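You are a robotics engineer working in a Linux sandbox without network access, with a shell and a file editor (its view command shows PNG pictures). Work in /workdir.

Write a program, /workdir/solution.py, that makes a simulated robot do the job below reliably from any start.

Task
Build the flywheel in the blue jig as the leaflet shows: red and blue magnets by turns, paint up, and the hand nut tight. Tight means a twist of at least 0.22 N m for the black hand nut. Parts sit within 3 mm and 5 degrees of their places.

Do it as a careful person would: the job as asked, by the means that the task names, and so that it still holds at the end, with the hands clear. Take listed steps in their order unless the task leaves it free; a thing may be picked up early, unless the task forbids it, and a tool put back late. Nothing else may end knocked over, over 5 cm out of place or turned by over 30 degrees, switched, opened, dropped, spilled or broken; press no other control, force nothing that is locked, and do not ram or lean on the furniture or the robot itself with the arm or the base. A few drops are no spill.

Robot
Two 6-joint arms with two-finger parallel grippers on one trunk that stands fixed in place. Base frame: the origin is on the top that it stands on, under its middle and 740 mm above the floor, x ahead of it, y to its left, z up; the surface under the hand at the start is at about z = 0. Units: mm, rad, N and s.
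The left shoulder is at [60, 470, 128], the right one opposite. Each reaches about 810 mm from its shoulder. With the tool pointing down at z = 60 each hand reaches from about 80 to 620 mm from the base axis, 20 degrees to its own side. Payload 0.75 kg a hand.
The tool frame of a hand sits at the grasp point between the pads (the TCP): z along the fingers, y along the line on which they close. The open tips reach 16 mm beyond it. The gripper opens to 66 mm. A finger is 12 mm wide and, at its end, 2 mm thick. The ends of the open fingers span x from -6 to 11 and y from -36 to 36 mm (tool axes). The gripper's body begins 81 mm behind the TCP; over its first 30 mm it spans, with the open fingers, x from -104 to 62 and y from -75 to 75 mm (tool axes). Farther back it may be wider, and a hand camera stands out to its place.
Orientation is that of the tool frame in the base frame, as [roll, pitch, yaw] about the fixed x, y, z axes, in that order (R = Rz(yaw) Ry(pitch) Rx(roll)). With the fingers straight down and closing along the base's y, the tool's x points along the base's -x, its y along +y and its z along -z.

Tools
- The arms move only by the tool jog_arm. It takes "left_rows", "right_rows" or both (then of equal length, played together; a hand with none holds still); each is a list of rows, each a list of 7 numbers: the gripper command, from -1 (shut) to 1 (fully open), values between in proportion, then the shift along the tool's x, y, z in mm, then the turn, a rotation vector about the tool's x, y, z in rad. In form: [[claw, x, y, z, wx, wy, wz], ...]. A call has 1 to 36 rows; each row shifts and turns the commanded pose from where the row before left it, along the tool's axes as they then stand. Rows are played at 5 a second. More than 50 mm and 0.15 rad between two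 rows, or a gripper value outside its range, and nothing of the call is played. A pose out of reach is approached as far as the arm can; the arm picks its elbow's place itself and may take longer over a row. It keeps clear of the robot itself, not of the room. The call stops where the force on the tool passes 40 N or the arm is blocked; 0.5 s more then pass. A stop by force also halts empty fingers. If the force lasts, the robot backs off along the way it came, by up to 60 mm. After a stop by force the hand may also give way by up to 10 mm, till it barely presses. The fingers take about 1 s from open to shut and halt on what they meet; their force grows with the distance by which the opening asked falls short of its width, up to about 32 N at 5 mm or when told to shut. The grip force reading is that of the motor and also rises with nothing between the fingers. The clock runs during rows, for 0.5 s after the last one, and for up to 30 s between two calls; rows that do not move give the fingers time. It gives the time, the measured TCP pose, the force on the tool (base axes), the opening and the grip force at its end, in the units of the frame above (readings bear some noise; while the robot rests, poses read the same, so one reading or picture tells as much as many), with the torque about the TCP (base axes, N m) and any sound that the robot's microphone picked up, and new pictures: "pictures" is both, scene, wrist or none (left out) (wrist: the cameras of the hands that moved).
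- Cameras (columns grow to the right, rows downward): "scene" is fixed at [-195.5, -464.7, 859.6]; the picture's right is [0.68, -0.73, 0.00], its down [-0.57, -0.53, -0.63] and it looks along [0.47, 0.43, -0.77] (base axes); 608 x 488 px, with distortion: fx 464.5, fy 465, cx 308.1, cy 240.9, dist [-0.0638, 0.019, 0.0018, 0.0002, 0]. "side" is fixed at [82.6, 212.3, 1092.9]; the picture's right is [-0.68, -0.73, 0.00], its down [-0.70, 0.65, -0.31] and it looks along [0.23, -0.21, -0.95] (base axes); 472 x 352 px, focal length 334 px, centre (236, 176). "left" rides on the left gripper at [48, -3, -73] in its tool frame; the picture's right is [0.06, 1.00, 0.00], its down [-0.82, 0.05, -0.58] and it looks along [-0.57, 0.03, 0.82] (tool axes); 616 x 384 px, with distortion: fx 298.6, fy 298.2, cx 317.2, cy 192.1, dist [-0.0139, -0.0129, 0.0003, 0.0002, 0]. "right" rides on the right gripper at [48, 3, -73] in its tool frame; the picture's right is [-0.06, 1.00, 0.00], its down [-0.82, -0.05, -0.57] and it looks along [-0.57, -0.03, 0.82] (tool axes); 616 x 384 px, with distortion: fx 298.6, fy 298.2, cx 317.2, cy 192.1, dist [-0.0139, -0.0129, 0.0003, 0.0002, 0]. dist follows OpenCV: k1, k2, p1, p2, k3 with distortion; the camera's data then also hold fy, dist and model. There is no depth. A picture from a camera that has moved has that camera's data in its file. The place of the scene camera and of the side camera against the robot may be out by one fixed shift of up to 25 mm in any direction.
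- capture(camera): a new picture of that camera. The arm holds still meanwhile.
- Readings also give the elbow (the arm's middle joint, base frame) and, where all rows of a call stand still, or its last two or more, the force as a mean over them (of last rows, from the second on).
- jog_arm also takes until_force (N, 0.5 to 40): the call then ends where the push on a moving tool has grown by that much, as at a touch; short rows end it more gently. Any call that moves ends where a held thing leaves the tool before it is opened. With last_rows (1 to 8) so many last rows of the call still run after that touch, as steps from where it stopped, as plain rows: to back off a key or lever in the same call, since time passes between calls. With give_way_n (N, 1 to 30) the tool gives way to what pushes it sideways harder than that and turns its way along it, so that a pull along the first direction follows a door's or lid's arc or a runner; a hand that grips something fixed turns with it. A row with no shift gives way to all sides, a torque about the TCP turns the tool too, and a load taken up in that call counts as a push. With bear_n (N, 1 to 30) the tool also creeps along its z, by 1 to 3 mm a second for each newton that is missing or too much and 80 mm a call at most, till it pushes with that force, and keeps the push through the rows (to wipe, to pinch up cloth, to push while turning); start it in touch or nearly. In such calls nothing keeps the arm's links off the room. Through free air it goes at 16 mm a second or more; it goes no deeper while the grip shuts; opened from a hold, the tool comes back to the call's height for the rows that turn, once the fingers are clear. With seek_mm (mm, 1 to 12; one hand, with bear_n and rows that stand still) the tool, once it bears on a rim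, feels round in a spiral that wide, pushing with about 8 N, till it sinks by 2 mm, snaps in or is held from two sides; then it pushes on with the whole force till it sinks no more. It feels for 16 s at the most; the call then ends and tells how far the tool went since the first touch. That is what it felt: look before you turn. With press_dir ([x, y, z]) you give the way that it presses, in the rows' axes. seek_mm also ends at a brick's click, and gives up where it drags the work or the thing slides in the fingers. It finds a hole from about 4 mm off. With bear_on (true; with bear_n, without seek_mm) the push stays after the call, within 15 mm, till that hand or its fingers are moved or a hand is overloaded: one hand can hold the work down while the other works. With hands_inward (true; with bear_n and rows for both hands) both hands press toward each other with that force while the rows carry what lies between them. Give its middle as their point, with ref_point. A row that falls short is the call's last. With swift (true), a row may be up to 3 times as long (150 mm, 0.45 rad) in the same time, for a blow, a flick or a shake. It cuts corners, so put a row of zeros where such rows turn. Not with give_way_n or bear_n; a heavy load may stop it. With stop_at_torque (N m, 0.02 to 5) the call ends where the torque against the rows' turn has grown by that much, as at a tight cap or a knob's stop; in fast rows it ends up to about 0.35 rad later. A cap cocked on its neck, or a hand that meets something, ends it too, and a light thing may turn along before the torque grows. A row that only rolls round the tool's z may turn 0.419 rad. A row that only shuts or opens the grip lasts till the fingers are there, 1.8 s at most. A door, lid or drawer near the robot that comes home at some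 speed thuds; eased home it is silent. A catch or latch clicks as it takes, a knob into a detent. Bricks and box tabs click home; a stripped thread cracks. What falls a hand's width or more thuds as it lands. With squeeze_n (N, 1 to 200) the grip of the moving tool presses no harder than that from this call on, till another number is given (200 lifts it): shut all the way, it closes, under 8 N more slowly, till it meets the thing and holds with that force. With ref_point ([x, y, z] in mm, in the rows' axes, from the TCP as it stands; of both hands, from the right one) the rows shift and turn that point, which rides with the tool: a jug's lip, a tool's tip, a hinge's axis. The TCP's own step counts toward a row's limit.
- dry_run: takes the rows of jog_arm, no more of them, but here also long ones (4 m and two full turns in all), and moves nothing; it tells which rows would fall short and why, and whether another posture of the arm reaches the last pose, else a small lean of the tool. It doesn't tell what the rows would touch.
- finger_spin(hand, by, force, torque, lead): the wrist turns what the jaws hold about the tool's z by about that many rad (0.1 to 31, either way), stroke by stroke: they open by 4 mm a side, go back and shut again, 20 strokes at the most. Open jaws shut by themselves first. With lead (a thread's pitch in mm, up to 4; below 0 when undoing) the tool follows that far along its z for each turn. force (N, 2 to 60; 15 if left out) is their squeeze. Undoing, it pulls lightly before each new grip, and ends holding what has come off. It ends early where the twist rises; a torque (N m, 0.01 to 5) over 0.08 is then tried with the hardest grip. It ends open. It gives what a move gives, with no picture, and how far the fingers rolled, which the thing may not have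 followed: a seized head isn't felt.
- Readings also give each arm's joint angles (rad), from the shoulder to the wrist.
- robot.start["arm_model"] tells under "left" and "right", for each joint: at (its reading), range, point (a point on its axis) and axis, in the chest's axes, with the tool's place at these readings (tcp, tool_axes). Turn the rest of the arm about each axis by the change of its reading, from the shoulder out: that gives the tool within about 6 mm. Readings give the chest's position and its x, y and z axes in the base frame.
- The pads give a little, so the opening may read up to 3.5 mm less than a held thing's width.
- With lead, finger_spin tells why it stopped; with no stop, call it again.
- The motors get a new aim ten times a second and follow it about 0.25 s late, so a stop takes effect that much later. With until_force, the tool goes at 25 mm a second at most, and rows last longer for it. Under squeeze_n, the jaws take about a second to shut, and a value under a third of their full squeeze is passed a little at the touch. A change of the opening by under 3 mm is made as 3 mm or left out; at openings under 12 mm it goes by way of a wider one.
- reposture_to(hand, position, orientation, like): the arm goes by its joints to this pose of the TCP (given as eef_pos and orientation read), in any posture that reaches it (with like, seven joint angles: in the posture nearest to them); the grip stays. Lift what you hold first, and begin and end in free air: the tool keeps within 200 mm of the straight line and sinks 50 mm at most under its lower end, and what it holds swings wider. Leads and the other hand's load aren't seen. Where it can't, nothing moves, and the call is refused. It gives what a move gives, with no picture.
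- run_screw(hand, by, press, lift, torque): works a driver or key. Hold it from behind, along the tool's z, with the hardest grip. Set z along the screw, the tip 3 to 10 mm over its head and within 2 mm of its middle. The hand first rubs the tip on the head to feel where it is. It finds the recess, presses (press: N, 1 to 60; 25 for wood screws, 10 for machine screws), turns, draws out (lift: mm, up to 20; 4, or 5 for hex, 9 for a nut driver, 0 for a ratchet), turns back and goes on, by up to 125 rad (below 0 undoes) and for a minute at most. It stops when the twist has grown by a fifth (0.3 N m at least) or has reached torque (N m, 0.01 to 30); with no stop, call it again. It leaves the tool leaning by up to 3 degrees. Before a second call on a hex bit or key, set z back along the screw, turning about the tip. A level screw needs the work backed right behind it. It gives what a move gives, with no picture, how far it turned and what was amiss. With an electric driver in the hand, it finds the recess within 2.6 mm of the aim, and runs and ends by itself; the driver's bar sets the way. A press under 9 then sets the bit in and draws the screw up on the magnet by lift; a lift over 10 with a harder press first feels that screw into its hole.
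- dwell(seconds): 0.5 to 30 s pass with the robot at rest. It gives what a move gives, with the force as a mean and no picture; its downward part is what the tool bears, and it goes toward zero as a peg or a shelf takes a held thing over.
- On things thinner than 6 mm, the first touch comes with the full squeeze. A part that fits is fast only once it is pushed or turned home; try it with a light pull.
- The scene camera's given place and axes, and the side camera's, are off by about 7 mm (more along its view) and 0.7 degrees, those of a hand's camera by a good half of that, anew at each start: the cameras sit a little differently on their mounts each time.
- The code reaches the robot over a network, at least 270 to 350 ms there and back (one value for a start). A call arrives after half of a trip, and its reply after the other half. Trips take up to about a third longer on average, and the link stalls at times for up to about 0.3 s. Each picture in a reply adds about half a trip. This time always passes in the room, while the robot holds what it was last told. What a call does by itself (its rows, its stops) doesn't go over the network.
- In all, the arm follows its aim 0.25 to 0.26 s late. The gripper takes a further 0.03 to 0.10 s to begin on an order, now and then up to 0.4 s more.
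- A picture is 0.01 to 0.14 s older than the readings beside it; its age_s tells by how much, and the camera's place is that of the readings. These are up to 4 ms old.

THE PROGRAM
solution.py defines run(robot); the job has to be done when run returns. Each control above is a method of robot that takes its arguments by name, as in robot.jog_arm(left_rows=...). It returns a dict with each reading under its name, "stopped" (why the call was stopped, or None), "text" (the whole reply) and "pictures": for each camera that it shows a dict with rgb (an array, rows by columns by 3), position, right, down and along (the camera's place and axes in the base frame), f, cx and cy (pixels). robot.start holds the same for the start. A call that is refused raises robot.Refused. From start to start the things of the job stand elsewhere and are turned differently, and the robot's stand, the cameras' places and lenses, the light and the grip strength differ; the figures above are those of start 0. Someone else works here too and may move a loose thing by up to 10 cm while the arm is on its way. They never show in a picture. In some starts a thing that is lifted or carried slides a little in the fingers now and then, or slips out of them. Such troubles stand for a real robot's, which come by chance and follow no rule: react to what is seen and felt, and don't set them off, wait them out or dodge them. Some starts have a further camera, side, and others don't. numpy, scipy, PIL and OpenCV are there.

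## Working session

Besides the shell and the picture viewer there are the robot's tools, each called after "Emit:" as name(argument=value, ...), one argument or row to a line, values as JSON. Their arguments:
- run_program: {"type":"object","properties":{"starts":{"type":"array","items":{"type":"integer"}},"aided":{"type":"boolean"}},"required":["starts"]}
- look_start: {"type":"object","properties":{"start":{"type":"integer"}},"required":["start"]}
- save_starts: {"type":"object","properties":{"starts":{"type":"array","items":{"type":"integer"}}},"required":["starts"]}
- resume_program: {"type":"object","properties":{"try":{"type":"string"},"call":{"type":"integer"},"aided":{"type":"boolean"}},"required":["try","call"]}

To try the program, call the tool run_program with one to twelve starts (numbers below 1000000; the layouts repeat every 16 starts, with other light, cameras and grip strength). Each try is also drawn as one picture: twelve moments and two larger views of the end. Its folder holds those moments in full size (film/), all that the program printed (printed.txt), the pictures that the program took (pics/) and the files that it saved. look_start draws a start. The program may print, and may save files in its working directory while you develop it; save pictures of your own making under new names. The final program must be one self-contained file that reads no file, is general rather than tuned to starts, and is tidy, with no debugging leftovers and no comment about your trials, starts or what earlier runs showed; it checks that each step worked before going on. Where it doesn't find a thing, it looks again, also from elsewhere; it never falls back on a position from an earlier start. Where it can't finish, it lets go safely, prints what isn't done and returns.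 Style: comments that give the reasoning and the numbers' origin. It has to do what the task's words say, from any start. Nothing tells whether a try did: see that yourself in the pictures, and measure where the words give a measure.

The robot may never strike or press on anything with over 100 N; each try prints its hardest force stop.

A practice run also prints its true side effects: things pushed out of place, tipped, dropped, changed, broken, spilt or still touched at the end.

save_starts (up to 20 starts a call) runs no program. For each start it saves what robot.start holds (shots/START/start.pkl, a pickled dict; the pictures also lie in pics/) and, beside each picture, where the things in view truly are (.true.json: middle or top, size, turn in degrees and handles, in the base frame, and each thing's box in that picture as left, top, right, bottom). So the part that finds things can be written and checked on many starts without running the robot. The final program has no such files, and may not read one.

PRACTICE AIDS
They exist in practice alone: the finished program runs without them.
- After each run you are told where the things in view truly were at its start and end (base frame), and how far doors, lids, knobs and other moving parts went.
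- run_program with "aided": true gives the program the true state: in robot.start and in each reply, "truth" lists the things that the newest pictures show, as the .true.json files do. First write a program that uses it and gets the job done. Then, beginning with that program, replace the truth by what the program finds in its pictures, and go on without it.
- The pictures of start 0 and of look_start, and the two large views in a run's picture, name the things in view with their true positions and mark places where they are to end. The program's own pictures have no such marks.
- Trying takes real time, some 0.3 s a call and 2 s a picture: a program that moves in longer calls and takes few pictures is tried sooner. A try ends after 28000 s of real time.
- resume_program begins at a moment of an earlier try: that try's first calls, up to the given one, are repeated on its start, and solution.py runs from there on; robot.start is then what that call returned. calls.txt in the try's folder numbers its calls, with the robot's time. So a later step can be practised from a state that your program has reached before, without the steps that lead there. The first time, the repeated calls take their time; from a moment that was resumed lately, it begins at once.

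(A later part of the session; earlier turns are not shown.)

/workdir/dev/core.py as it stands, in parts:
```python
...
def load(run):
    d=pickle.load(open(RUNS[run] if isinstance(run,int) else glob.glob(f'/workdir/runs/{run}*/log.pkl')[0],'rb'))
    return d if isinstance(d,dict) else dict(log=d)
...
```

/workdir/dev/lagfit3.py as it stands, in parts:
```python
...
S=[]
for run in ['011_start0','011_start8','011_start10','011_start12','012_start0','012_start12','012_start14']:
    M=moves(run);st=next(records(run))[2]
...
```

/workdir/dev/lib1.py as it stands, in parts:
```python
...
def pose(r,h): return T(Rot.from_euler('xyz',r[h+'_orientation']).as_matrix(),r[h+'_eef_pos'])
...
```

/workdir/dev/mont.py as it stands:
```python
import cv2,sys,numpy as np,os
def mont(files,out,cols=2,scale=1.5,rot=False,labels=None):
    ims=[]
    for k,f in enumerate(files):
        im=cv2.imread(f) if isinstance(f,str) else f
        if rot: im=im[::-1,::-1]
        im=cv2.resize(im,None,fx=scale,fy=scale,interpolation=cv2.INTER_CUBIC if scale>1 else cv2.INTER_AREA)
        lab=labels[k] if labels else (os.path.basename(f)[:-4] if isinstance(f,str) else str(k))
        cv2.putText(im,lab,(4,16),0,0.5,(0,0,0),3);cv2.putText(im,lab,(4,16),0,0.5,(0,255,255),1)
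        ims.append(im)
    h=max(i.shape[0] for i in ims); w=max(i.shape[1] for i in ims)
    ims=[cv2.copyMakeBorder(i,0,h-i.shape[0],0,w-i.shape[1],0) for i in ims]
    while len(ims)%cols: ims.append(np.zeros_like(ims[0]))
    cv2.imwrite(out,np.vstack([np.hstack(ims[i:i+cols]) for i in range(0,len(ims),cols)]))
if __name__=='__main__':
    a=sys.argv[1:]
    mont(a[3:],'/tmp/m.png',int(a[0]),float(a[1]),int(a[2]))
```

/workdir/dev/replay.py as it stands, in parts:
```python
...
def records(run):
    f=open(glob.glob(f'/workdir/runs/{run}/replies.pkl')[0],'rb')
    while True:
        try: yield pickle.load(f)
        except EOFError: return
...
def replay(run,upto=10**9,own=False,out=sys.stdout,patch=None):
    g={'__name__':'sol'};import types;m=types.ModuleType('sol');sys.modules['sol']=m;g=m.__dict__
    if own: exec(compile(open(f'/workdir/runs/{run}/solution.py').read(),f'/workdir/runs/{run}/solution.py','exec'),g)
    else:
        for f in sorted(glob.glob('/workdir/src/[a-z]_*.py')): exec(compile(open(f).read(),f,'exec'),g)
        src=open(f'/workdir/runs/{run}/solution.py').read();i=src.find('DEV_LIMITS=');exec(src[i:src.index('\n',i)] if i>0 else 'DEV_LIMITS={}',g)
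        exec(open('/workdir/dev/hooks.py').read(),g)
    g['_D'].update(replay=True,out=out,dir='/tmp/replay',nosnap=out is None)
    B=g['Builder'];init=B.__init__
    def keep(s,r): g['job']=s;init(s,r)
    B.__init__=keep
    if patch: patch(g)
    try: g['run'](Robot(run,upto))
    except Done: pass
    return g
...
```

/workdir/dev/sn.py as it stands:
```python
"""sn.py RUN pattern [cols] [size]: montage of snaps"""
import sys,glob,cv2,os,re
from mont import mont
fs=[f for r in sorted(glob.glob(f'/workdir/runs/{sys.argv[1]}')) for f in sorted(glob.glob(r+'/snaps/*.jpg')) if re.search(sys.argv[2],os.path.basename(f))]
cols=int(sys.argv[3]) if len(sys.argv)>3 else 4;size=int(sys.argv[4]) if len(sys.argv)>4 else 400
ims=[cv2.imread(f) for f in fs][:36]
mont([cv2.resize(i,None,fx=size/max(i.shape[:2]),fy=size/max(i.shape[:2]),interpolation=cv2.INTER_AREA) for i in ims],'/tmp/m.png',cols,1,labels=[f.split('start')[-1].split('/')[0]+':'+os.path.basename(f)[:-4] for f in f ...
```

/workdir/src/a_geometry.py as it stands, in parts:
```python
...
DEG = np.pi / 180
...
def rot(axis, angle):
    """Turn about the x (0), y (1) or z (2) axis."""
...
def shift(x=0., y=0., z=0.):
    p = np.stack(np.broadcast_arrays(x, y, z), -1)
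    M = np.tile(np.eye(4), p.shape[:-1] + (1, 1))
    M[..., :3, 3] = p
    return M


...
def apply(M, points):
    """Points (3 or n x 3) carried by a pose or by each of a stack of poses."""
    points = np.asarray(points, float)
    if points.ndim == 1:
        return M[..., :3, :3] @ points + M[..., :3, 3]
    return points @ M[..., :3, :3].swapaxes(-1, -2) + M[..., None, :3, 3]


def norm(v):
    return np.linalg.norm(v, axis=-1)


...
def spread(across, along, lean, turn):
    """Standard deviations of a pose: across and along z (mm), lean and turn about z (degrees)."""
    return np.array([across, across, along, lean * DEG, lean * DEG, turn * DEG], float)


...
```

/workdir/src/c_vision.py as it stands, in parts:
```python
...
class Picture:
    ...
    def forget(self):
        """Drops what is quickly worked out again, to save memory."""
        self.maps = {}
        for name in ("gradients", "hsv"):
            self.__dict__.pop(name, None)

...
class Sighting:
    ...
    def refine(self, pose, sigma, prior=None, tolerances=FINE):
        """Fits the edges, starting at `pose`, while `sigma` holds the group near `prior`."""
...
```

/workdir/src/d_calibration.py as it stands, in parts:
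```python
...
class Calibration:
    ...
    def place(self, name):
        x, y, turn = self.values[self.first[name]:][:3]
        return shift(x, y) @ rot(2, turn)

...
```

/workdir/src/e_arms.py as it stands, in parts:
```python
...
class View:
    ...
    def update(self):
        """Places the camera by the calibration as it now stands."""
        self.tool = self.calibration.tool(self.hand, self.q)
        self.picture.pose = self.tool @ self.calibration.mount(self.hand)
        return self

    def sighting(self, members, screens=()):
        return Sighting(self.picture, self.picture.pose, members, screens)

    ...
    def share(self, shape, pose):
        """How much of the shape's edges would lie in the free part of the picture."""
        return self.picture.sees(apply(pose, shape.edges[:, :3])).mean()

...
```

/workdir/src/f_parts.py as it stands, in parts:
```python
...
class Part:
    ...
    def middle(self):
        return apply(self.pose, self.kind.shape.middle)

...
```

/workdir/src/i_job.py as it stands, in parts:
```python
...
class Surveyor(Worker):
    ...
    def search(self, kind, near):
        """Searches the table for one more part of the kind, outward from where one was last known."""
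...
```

View /tmp/m.png

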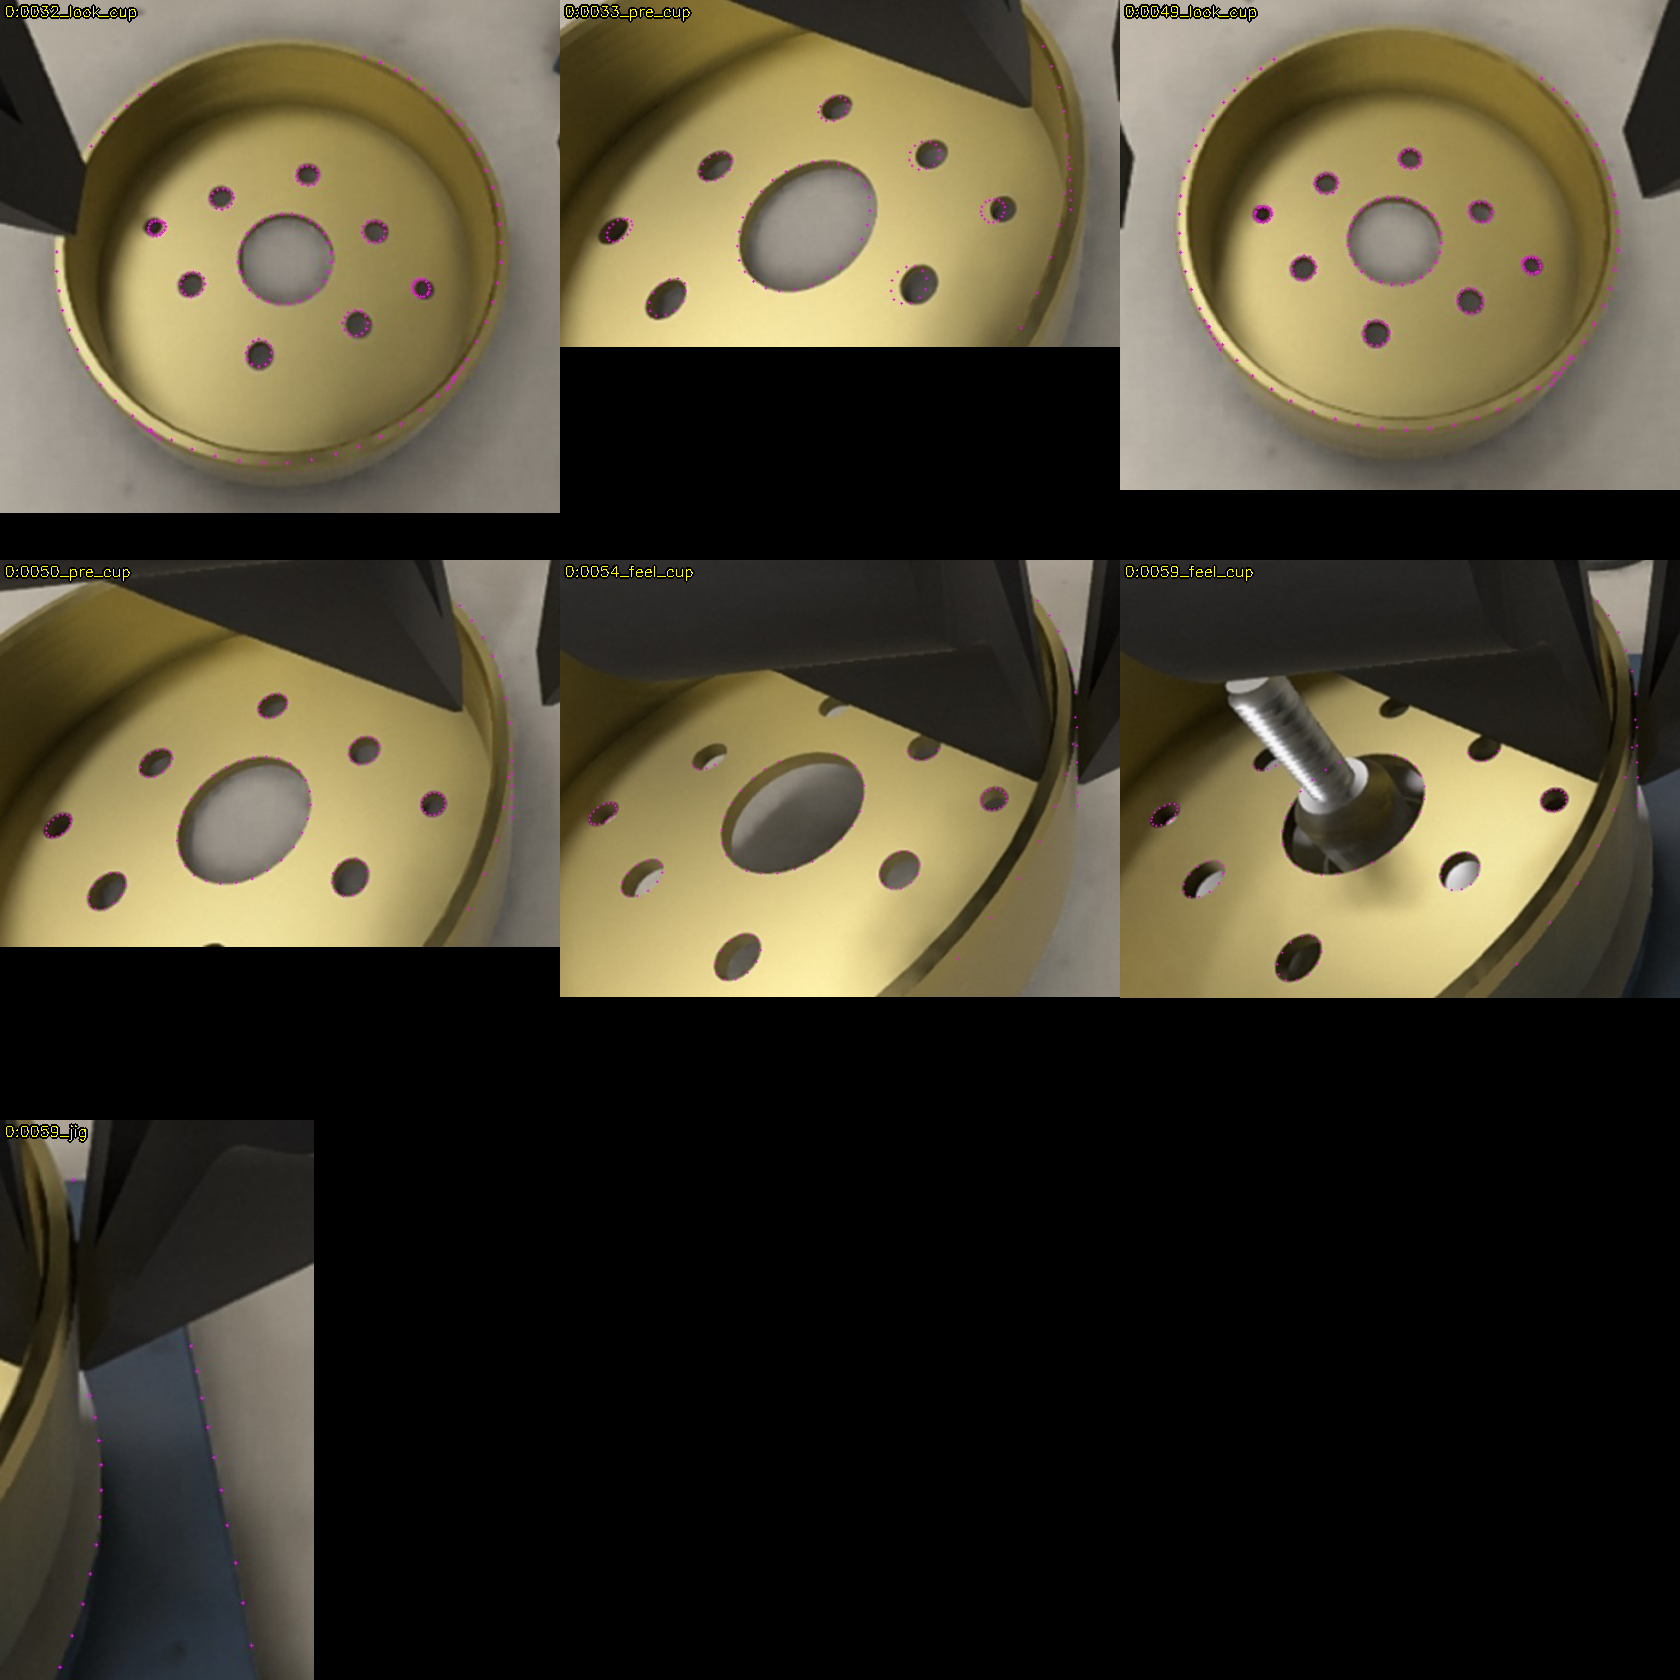

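```bash
cd /workdir/dev; export OMP_NUM_THREADS=1; python3 - <<'E'
import json,glob
seen=set()
for f in glob.glob('/workdir/shots/[04]/pics/*.true.json')+glob.glob('/workdir/start0/pics/*.json'):
    d=json.load(open(f))
    if not isinstance(d,list):
        k=[v for v in d.values() if isinstance(v,list) and v and isinstance(v[0],dict)]
        if not k: continue
        d=k[0]
    for t in d:
        if t['name'] not in seen: seen.add(t['name']);print({k:v for k,v in t.items() if k!='box'})
E
grep truth ../runs/011_start{8,10}/out.txt | grep cup | tail -30; ls ../runs/011_start0 ../start0 ../start0/pics
```

```text
{'name': 'flywheel cup', 'centre': [128.0, 111.0, 17.0], 'size': [111.0, 111.0, 34.0], 'yaw': -151.0, 'tilt': 0, 'foot_top_z': [0.0, 34.0]}
{'name': 'flywheel hub', 'centre': [367.0, 200.0, 12.0], 'size': [72.0, 72.0, 24.0], 'yaw': -51.0, 'tilt': 0, 'foot_top_z': [0.0, 24.0]}
{'name': 'steel rivet', 'centre': [104.0, -267.0, 11.0], 'size': [11.0, 11.0, 22.0], 'yaw': 154.0, 'tilt': 0, 'foot_top_z': [0.0, 22.0]}
{'name': 'magnet cage', 'centre': [338.0, 350.0, 13.0], 'size': [103.0, 103.0, 26.0], 'yaw': -63.0, 'tilt': 0, 'foot_top_z': [0.0, 26.0]}
{'name': 'red magnet', 'centre': [122.0, -22.0, 12.0], 'size': [8.0, 33.0, 24.0], 'yaw': 180.0, 'tilt': 0, 'foot_top_z': [0.0, 24.0]}
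{'name': 'blue magnet', 'centre': [181.0, -236.0, 12.0], 'size': [8.0, 33.0, 24.0], 'yaw': -100.0, 'tilt': 0, 'foot_top_z': [0.0, 24.0]}
../runs/011_start8/out.txt:47 170 ~       truth flywheel cup [320.0, 9.0, 47.0] yaw -90.0 tilt 0
../runs/011_start8/out.txt:48 172 ~       truth flywheel cup [318.0, 16.0, 53.0] yaw -90.0 tilt 7
../runs/011_start8/out.txt:49 176 ~       truth flywheel cup [321.0, 15.0, 51.0] yaw -96.0 tilt 4
../runs/011_start10/out.txt:46 168 ~       truth flywheel cup [322.0, -91.0, 51.0] yaw -88.0 tilt 4
../runs/011_start0:
calls.txt
film
film.png
out.txt
pics
printed.txt
replies.pkl
snaps
solution.py

../start0:
pics

../start0/pics:
000_left.json
000_left.png
000_right.json
000_right.png
000_scene.json
000_scene.png
000_side.json
000_side.png
```

```bash
cd /workdir/dev; export OMP_NUM_THREADS=1; grep -v "move" ../runs/011_start8/out.txt | tail -32 | cut -c1-160;  grep -v "move" ../runs/011_start10/out.txt | tail -22 | cut -c1-160; python3 - <<'E'
from replay import *
for n,(name,kw,r) in enumerate(records('011_start0')):
    if n in (62,63,66): print([t for t in r.get('truth') or [] if 'cup' in t['name']])
seen={}
for run in ('011_start0','011_start8'):
  for n,(name,kw,r) in enumerate(records(run)):
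    for t in r.get('truth') or []:
        if t['name'] not in seen: seen[t['name']]=1;print({k:v for k,v in t.items() if k!='box'})
E
```

```text
31 107   part rivet 0.61 (140.6 -289.7 -0.0 t0.0 h0.0)
31 107   part rivet 0.59 (531.3 -281.3 -0.0 t0.0 h0.0)
31 107 PART cup (211.2 194.2 -0.5 t0.0 h115.0) left cost 0.5
32 140    examine cup 0.60 0.81 1.00 (210.1 195.7 1.3 t0.7 h116.4)
32 140    plan cost 0.6 lean 10 opening 13.3 goal 1
33 142    pregrasp 0.60 0.85 0.58 [0.6 0.4 0.1|-0.7 0.6 0.2]
36 148    feel 0.15 0.67 [0.0 -0.5 -0.4|1.6 0.4 -1.2]
37 152    feel 0.13 0.67 [0.1 0.0 -0.1|0.3 0.1 -0.0]
37 152    jig 0.94 0.28 [-0.3 -0.2 0.2|0.1 -0.0 -0.1]
37 152    hover [-4.9 5.4 81.4|-0.2 -0.1 -0.1]
38 154    feel 0.19 0.67 [-0.4 -0.0 0.2|-0.3 -0.8 -0.2]
38 154    jig 0.92 0.23 [-0.5 -0.6 -0.5|0.1 -0.1 -0.0]
38 154    hover [2.6 -2.3 12.4|0.1 -0.8 -0.1]
39 156    feel 0.15 0.67 [-0.1 -0.0 -0.4|0.4 0.6 0.0]
39 156    jig 0.88 0.21 [-0.6 -0.5 -0.4|0.0 -0.0 -0.0]
39 156    hover [-0.1 0.6 10.4|0.4 0.8 0.0]
40 158    feel 0.18 0.67 [0.3 -0.0 -0.3|-0.1 0.5 0.2]
40 158    jig 0.89 0.21 [-0.6 -0.6 -0.4|0.0 -0.0 -0.1]
40 158    hover [-0.4 0.6 10.1|0.5 0.7 -0.3]
41 159    feel 0.17 0.67 [0.0 -0.0 0.3|0.4 -0.0 -0.2]
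41 159    jig 0.90 0.22 [-0.5 -0.4 -0.3|0.0 0.0 0.0]
41 159    hover [-0.4 0.5 11.3|-0.0 0.5 0.1]
42 161    feel 0.16 0.67 [0.3 -0.0 0.2|0.5 -0.2 -0.2]
42 161    jig 0.88 0.21 [-0.2 -0.3 0.2|0.0 -0.1 0.0]
42 161    hover [-1.1 1.5 13.0|-0.2 0.0 0.5]
44 165    down [0.2 -1.3 4.9|-0.0 -0.4 -0.2]
45 166    borne [-0.4 -1.3 -3.2|-0.9 1.0 0.9]
47 170 ~       truth flywheel cup [320.0, 9.0, 47.0] yaw -90.0 tilt 0
48 172 ~       truth flywheel cup [318.0, 16.0, 53.0] yaw -90.0 tilt 7
48 172 TROUBLE the arm stopped: stopped in row 5 (left hand): the force on the tool passed its limit at 44 N (the readings are from after the stop); the command
49 176 ~       truth flywheel cup [321.0, 15.0, 51.0] yaw -96.0 tilt 4
49 176 END cpu 41
30 103   part rivet 0.63 (467.4 -329.0 -0.0 t0.0 h0.0)
30 103   part rivet 0.60 (196.2 -354.1 -0.0 t0.0 h0.0)
30 103   part rivet 0.48 (340.8 -181.3 -0.0 t0.0 h0.0)
30 103 PART cup (258.8 50.0 -0.5 t0.0 h170.0) right cost 0.5
32 139    examine cup 0.56 0.87 0.99 (257.5 50.8 0.8 t0.6 h171.0)
32 139    plan cost 0.5 lean 10 opening 13.3 goal 1
33 142    pregrasp 0.70 0.86 0.84 [-0.4 -0.9 0.4|0.5 0.2 0.0]
37 148    feel 0.75 0.87 [-0.4 0.2 2.3|-1.3 -0.7 -2.3]
38 151    feel 0.74 0.87 [-0.0 0.0 0.1|-0.1 0.0 -0.0]
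38 151    jig 0.97 0.40 [0.2 0.4 -0.4|-0.2 0.1 0.3]
38 151    hover [1.4 1.8 63.3|1.0 0.1 -0.4]
39 154    feel 0.77 0.87 [-0.0 0.0 0.0|0.0 -0.0 0.0]
39 154    jig 0.97 0.26 [0.1 -0.5 0.2|-0.0 0.1 -0.0]
39 154    hover [0.4 2.8 22.3|0.1 -0.5 0.3]
40 156    feel 0.78 0.87 [-0.0 -0.0 0.0|0.0 -0.0 0.0]
40 156    jig 0.97 0.26 [-0.1 -0.4 0.3|-0.0 0.1 0.1]
40 156    hover [-0.0 -0.5 17.2|-0.1 -0.2 -0.1]
41 158    down [0.2 -0.0 1.1|0.1 -0.2 0.0]
42 160    borne [-0.5 -0.9 -2.0|-0.2 0.8 -0.3]
45 164 TROUBLE the arm stopped: stopped in row 4 (right hand): the force on the tool passed its limit at 40 N (the readings are from after the stop); the comman
46 168 ~       truth flywheel cup [322.0, -91.0, 51.0] yaw -88.0 tilt 4
46 168 END cpu 38
[{'name': 'flywheel cup', 'centre': [320.0, 10.0, 47.0], 'size': [111.0, 111.0, 34.0], 'yaw': -90.0, 'tilt': 0, 'foot_top_z': [30.0, 64.0]}]
[{'name': 'flywheel cup', 'centre': [320.0, 10.0, 47.0], 'size': [111.0, 111.0, 34.0], 'yaw': -90.0, 'tilt': 0, 'foot_top_z': [30.0, 64.0]}]
[{'name': 'flywheel cup', 'centre': [320.0, 9.0, 47.0], 'size': [111.0, 111.0, 34.0], 'yaw': -90.0, 'tilt': 0, 'foot_top_z': [30.0, 64.0]}]
{'name': 'flywheel cup', 'centre': [128.0, 111.0, 17.0], 'size': [111.0, 111.0, 34.0], 'yaw': -151.0, 'tilt': 0, 'foot_top_z': [0.0, 34.0]}
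{'name': 'flywheel hub', 'centre': [367.0, 200.0, 12.0], 'size': [72.0, 72.0, 24.0], 'yaw': -51.0, 'tilt': 0, 'foot_top_z': [0.0, 24.0]}
{'name': 'steel rivet', 'centre': [104.0, -267.0, 11.0], 'size': [11.0, 11.0, 22.0], 'yaw': 154.0, 'tilt': 0, 'foot_top_z': [0.0, 22.0]}
{'name': 'magnet cage', 'centre': [338.0, 350.0, 13.0], 'size': [103.0, 103.0, 26.0], 'yaw': -63.0, 'tilt': 0, 'foot_top_z': [0.0, 26.0]}
{'name': 'red magnet', 'centre': [122.0, -22.0, 12.0], 'size': [8.0, 33.0, 24.0], 'yaw': 180.0, 'tilt': 0, 'foot_top_z': [0.0, 24.0]}
{'name': 'blue magnet', 'centre': [181.0, -236.0, 12.0], 'size': [8.0, 33.0, 24.0], 'yaw': -100.0, 'tilt': 0, 'foot_top_z': [0.0, 24.0]}
{'name': 'magnet liner', 'centre': [542.0, 367.0, 8.0], 'size': [95.0, 95.0, 16.0], 'yaw': 155.0, 'tilt': 0, 'foot_top_z': [0.0, 16.0]}
```

```bash
cd /workdir/dev; export OMP_NUM_THREADS=1; cat > t.py <<'E'
from replay import *
import numpy as np
for run in ('011_start0','011_start8','011_start10','011_start12'):
    keep={}
    def patch(g):
        def scan(self,views,*a,**k): keep['views']=views;raise Done
        g['Bench'].scan=scan
        m=g['Bench'].measure
        g['Bench'].measure=lambda s,v,n: m(s,v,n) if n=='jig' else False
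    g=replay(run,own=True,out=None,patch=patch);globals().update({k:v for k,v in g.items() if k not in('run','__name__')})
    b=job.bench;out={}
    tr={}
    for name,kw,r in records(run):
        for t in r.get('truth') or []: tr.setdefault((t['name'],),t) if t['size'][0]>70 else 0
    things=[(n,b.fixtures[n],b.calibration.place(n)) for n in b.fixtures]
    for (n,),t in tr.items():
        k=[k for k in KINDS if k in n][0];things.append((k,KINDS[k].shape,shift(t['centre'][0]+2,t['centre'][1]-2)@rot(2,(t['yaw']+90)*DEG)))
    for v in keep['views']:
        for n,sh,p in things:
            if v.update().share(sh,p)>.6 and norm(v.picture.pose[:3,3]-p[:3,3])<330:
                s=v.sighting(sh);st=s.search([shift(z=z)@p for z in (-3,0,3,6)],10)[0][1];f=s.refine(st,spread(5,8,1,2),tolerances=COARSE[3:])
                if f.support>.65: out.setdefault(n,[]).append('%s%.1f'%(v.hand[0],apply(f.pose,sh.middle)[2]-sh.middle[2]))
        v.picture.forget()
    print(run,out)
E
python3 t.py
```

```text
011_start0 {'jig': ['r0.0', 'r-1.0', 'r-0.2', 'r0.8', 'r-0.4', 'r0.3', 'r-1.3', 'r0.4', 'r-0.4', 'l-0.3', 'l0.1', 'l-0.1'], 'hub': ['r1.3'], 'cup': ['r2.6', 'r2.8'], 'magnet rack': ['r-1.5', 'r0.4'], 'rivet rack': ['r-0.9', 'r-0.1'], 'liner': ['l1.3', 'l1.3']}
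011_start8 {'jig': ['r0.3', 'r0.3', 'r-0.1', 'r-0.2', 'r-0.2', 'r0.3', 'r1.1', 'r-0.1', 'r-0.8', 'l0.2', 'l-0.4', 'l0.1'], 'hub': ['r2.0', 'r1.4'], 'cup': ['r1.0', 'r2.0', 'r-1.2', 'l1.0', 'l0.4'], 'magnet rack': ['r0.4', 'r0.2'], 'rivet rack': ['r1.3'], 'cage': ['l1.5']}
011_start10 {'jig': ['r0.1', 'r-0.1', 'r-0.1', 'r-0.2', 'r-0.2', 'r0.7', 'r-0.5', 'r-0.6', 'r0.0', 'l-0.0', 'l-0.2', 'l0.1'], 'hub': ['r0.9', 'r0.9'], 'cup': ['r2.6', 'r0.8', 'r-2.4', 'r0.8', 'r1.3', 'r0.6', 'r0.4'], 'magnet rack': ['r-0.1', 'r-1.3'], 'rivet rack': ['r-1.0', 'r0.6']}
011_start12 {'jig': ['r-0.4', 'r-0.1', 'r-0.1', 'r-0.4', 'r-0.5', 'r-0.6', 'l0.4', 'l0.1', 'l-0.4'], 'hub': ['r1.0', 'r0.9', 'r-0.0', 'r0.2', 'r-0.1', 'l1.4'], 'magnet rack': ['r-0.1', 'r-0.1'], 'rivet rack': ['r-0.2', 'r0.1'], 'cup': ['r-4.9', 'r-4.9'], 'liner': ['l2.1', 'l1.9']}
```

```bash
cd /workdir/dev; export OMP_NUM_THREADS=1; python3 sn.py 011_start8 '003[236]' 3 560; grep -E "^3[2-7] " ../runs/011_start8/out.txt | cut -c1-200
```

```text
3
32 140 ~     move 7 miss [-0.3 -0.2 1.0|-0.1 -0.1 -0.6] dq [-0.1 -2.6 -1.1 -1.7  1.9 11. ] droop [ 2. -9.  7. -3. -4. -3.] w 66.0
32 140    examine cup 0.60 0.81 1.00 (210.1 195.7 1.3 t0.7 h116.4)
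32 140    plan cost 0.6 lean 10 opening 13.3 goal 1
33 142 ~     move 5 miss [1.9 -0.3 -0.3|0.1 -0.3 -0.1] dq [ 2.3  2.8 -1.9  7.2 -2.1 -0.3] droop [  2. -10.   6.  -4.  -2.   7.] w 12.7
33 142    pregrasp 0.60 0.85 0.58 [0.6 0.4 0.1|-0.7 0.6 0.2]
34 144 ~     move 5 miss [-0.6 0.2 0.4|0.1 -0.2 0.4] dq [ -5.7  -2.2   0.5  10.4   1.4 -19.6] droop [ 4. -7.  4.  3. -4.  7.] w 12.7
35 145    grip 3.6 of 3.3 off [0.2 -0.5 -0.5|-0.3 0.1 -0.3] moved [-0.1 -0.0 0.3|0.0 -0.1 0.0]
36 148 ~     move 5 miss [3.7 -2.1 1.8|-0.7 -1.0 0.3] dq [  1.3  -3.4  -1.   16.6 -14.  -13.3] droop [ 4. -7.  4.  3. -4.  7.] w 4.7
36 148    feel 0.15 0.67 [0.0 -0.5 -0.4|1.6 0.4 -1.2]
37 152 ~     move 14 miss [-5.3 5.2 18.3|0.2 -0.2 -0.2] dq [ -7.  -34.7   2.6   4.7  33.3   2.1] droop [  5.   2.   3.  20. -19.  -6.] w 4.7
37 152    feel 0.13 0.67 [0.1 0.0 -0.1|0.3 0.1 -0.0]
37 152    jig 0.94 0.28 [-0.3 -0.2 0.2|0.1 -0.0 -0.1]
37 152    hover [-4.9 5.4 81.4|-0.2 -0.1 -0.1]
```

View /tmp/m.png

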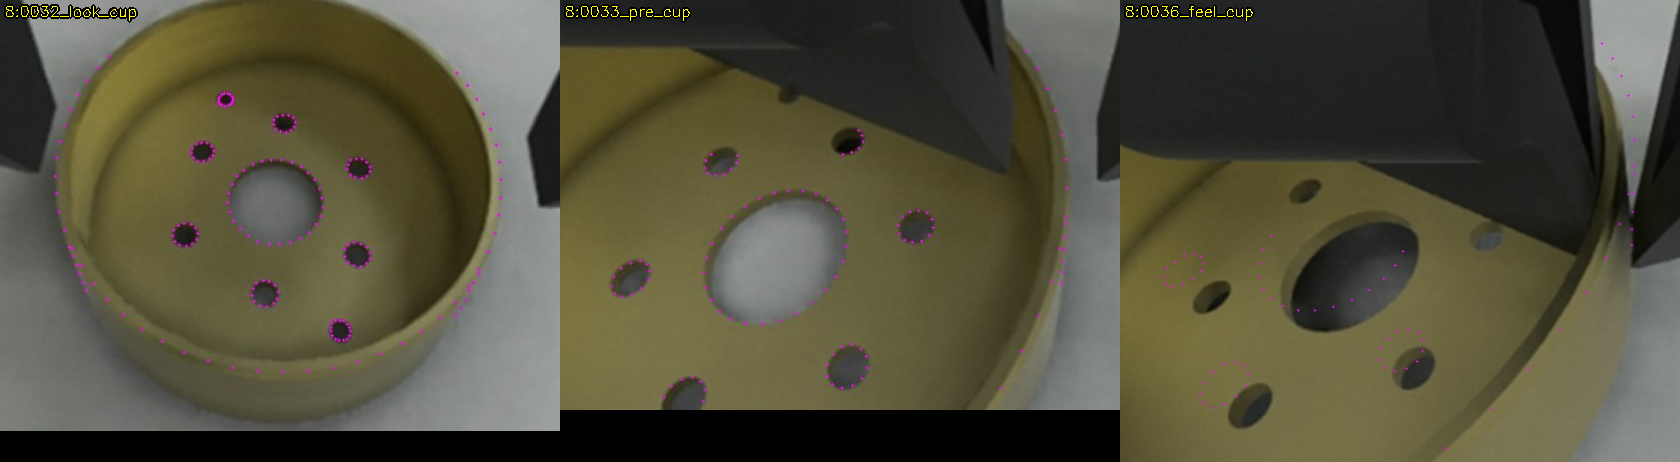

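```bash
cd /workdir/dev; export OMP_NUM_THREADS=1; cat > pic.py <<'E'
"""pic.py RUN n1,n2,.. [cols] [scale] [x0 y0 x1 y1]: recorded hand pictures"""
from replay import *
from mont import mont
ns=[int(x) for x in sys.argv[2].split(',')];ims=[];lab=[]
for n,(name,kw,r) in enumerate(records(sys.argv[1])):
    if n in ns:
        for k,p in (r.get('pictures') or {}).items():
            im=p['rgb'][::-1,::-1,::-1]
            if len(sys.argv)>5: a=[int(x) for x in sys.argv[5:9]];im=im[a[1]:a[3],a[0]:a[2]]
            ims.append(im.copy());lab.append(f'{n} {k}')
mont(ims,'/tmp/m.png',int(sys.argv[3]) if len(sys.argv)>3 else 2,float(sys.argv[4]) if len(sys.argv)>4 else 1.3,labels=lab)
E
python3 pic.py 011_start0 3,5 2 3 170 120 450 384
```

```text
(no output)
```

View /tmp/m.png

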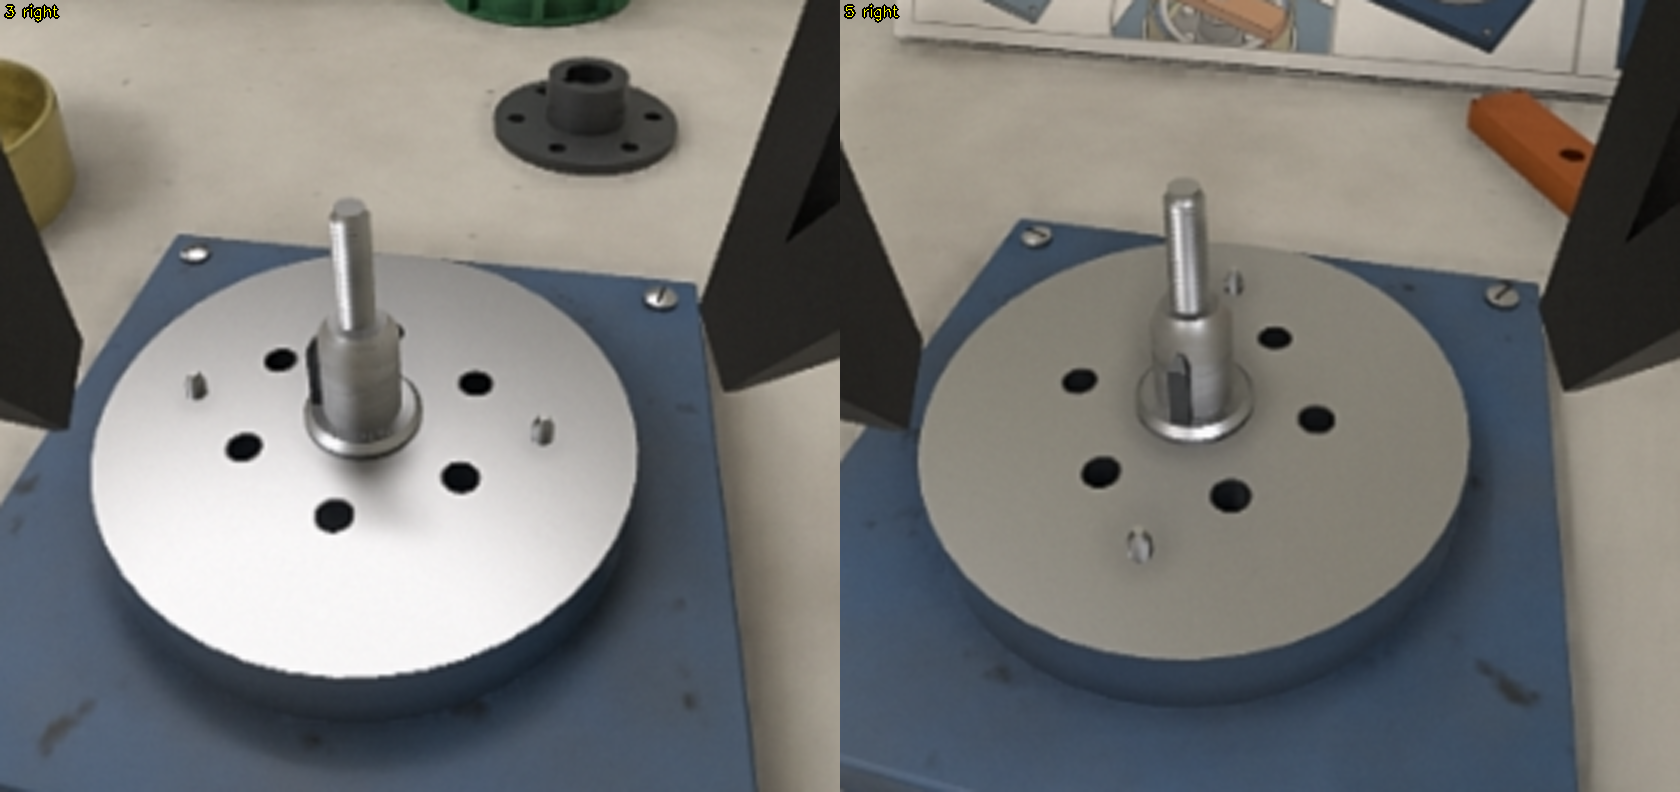

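```bash
cd /workdir; wc -l src/*; cat build.py
```

```text
   186 src/a_geometry.py
   264 src/b_shapes.py
   286 src/c_vision.py
   127 src/d_calibration.py
   218 src/e_arms.py
   110 src/f_parts.py
   219 src/g_bench.py
   227 src/h_planner.py
   381 src/i_job.py
  2018 total
"""python3 build.py [final] [name=count ...]"""
import glob,sys,re
src=''.join(open(f).read() for f in sorted(glob.glob('/workdir/src/[a-z]_*.py')))
if 'final' in sys.argv:
    src=''.join(l for l in src.splitlines(True) if not l.rstrip().endswith('#DEV'))
else:
    lim={a.split('=')[0].replace('_',' '):int(a.split('=')[1]) for a in sys.argv[1:] if '=' in a}
    src+='\n\nDEV_LIMITS=%r\n'%lim+open('/workdir/dev/hooks.py').read()
compile(src,'solution.py','exec')
open('/workdir/solution.py','w').write(src);print(len(src.splitlines()),'lines')
```

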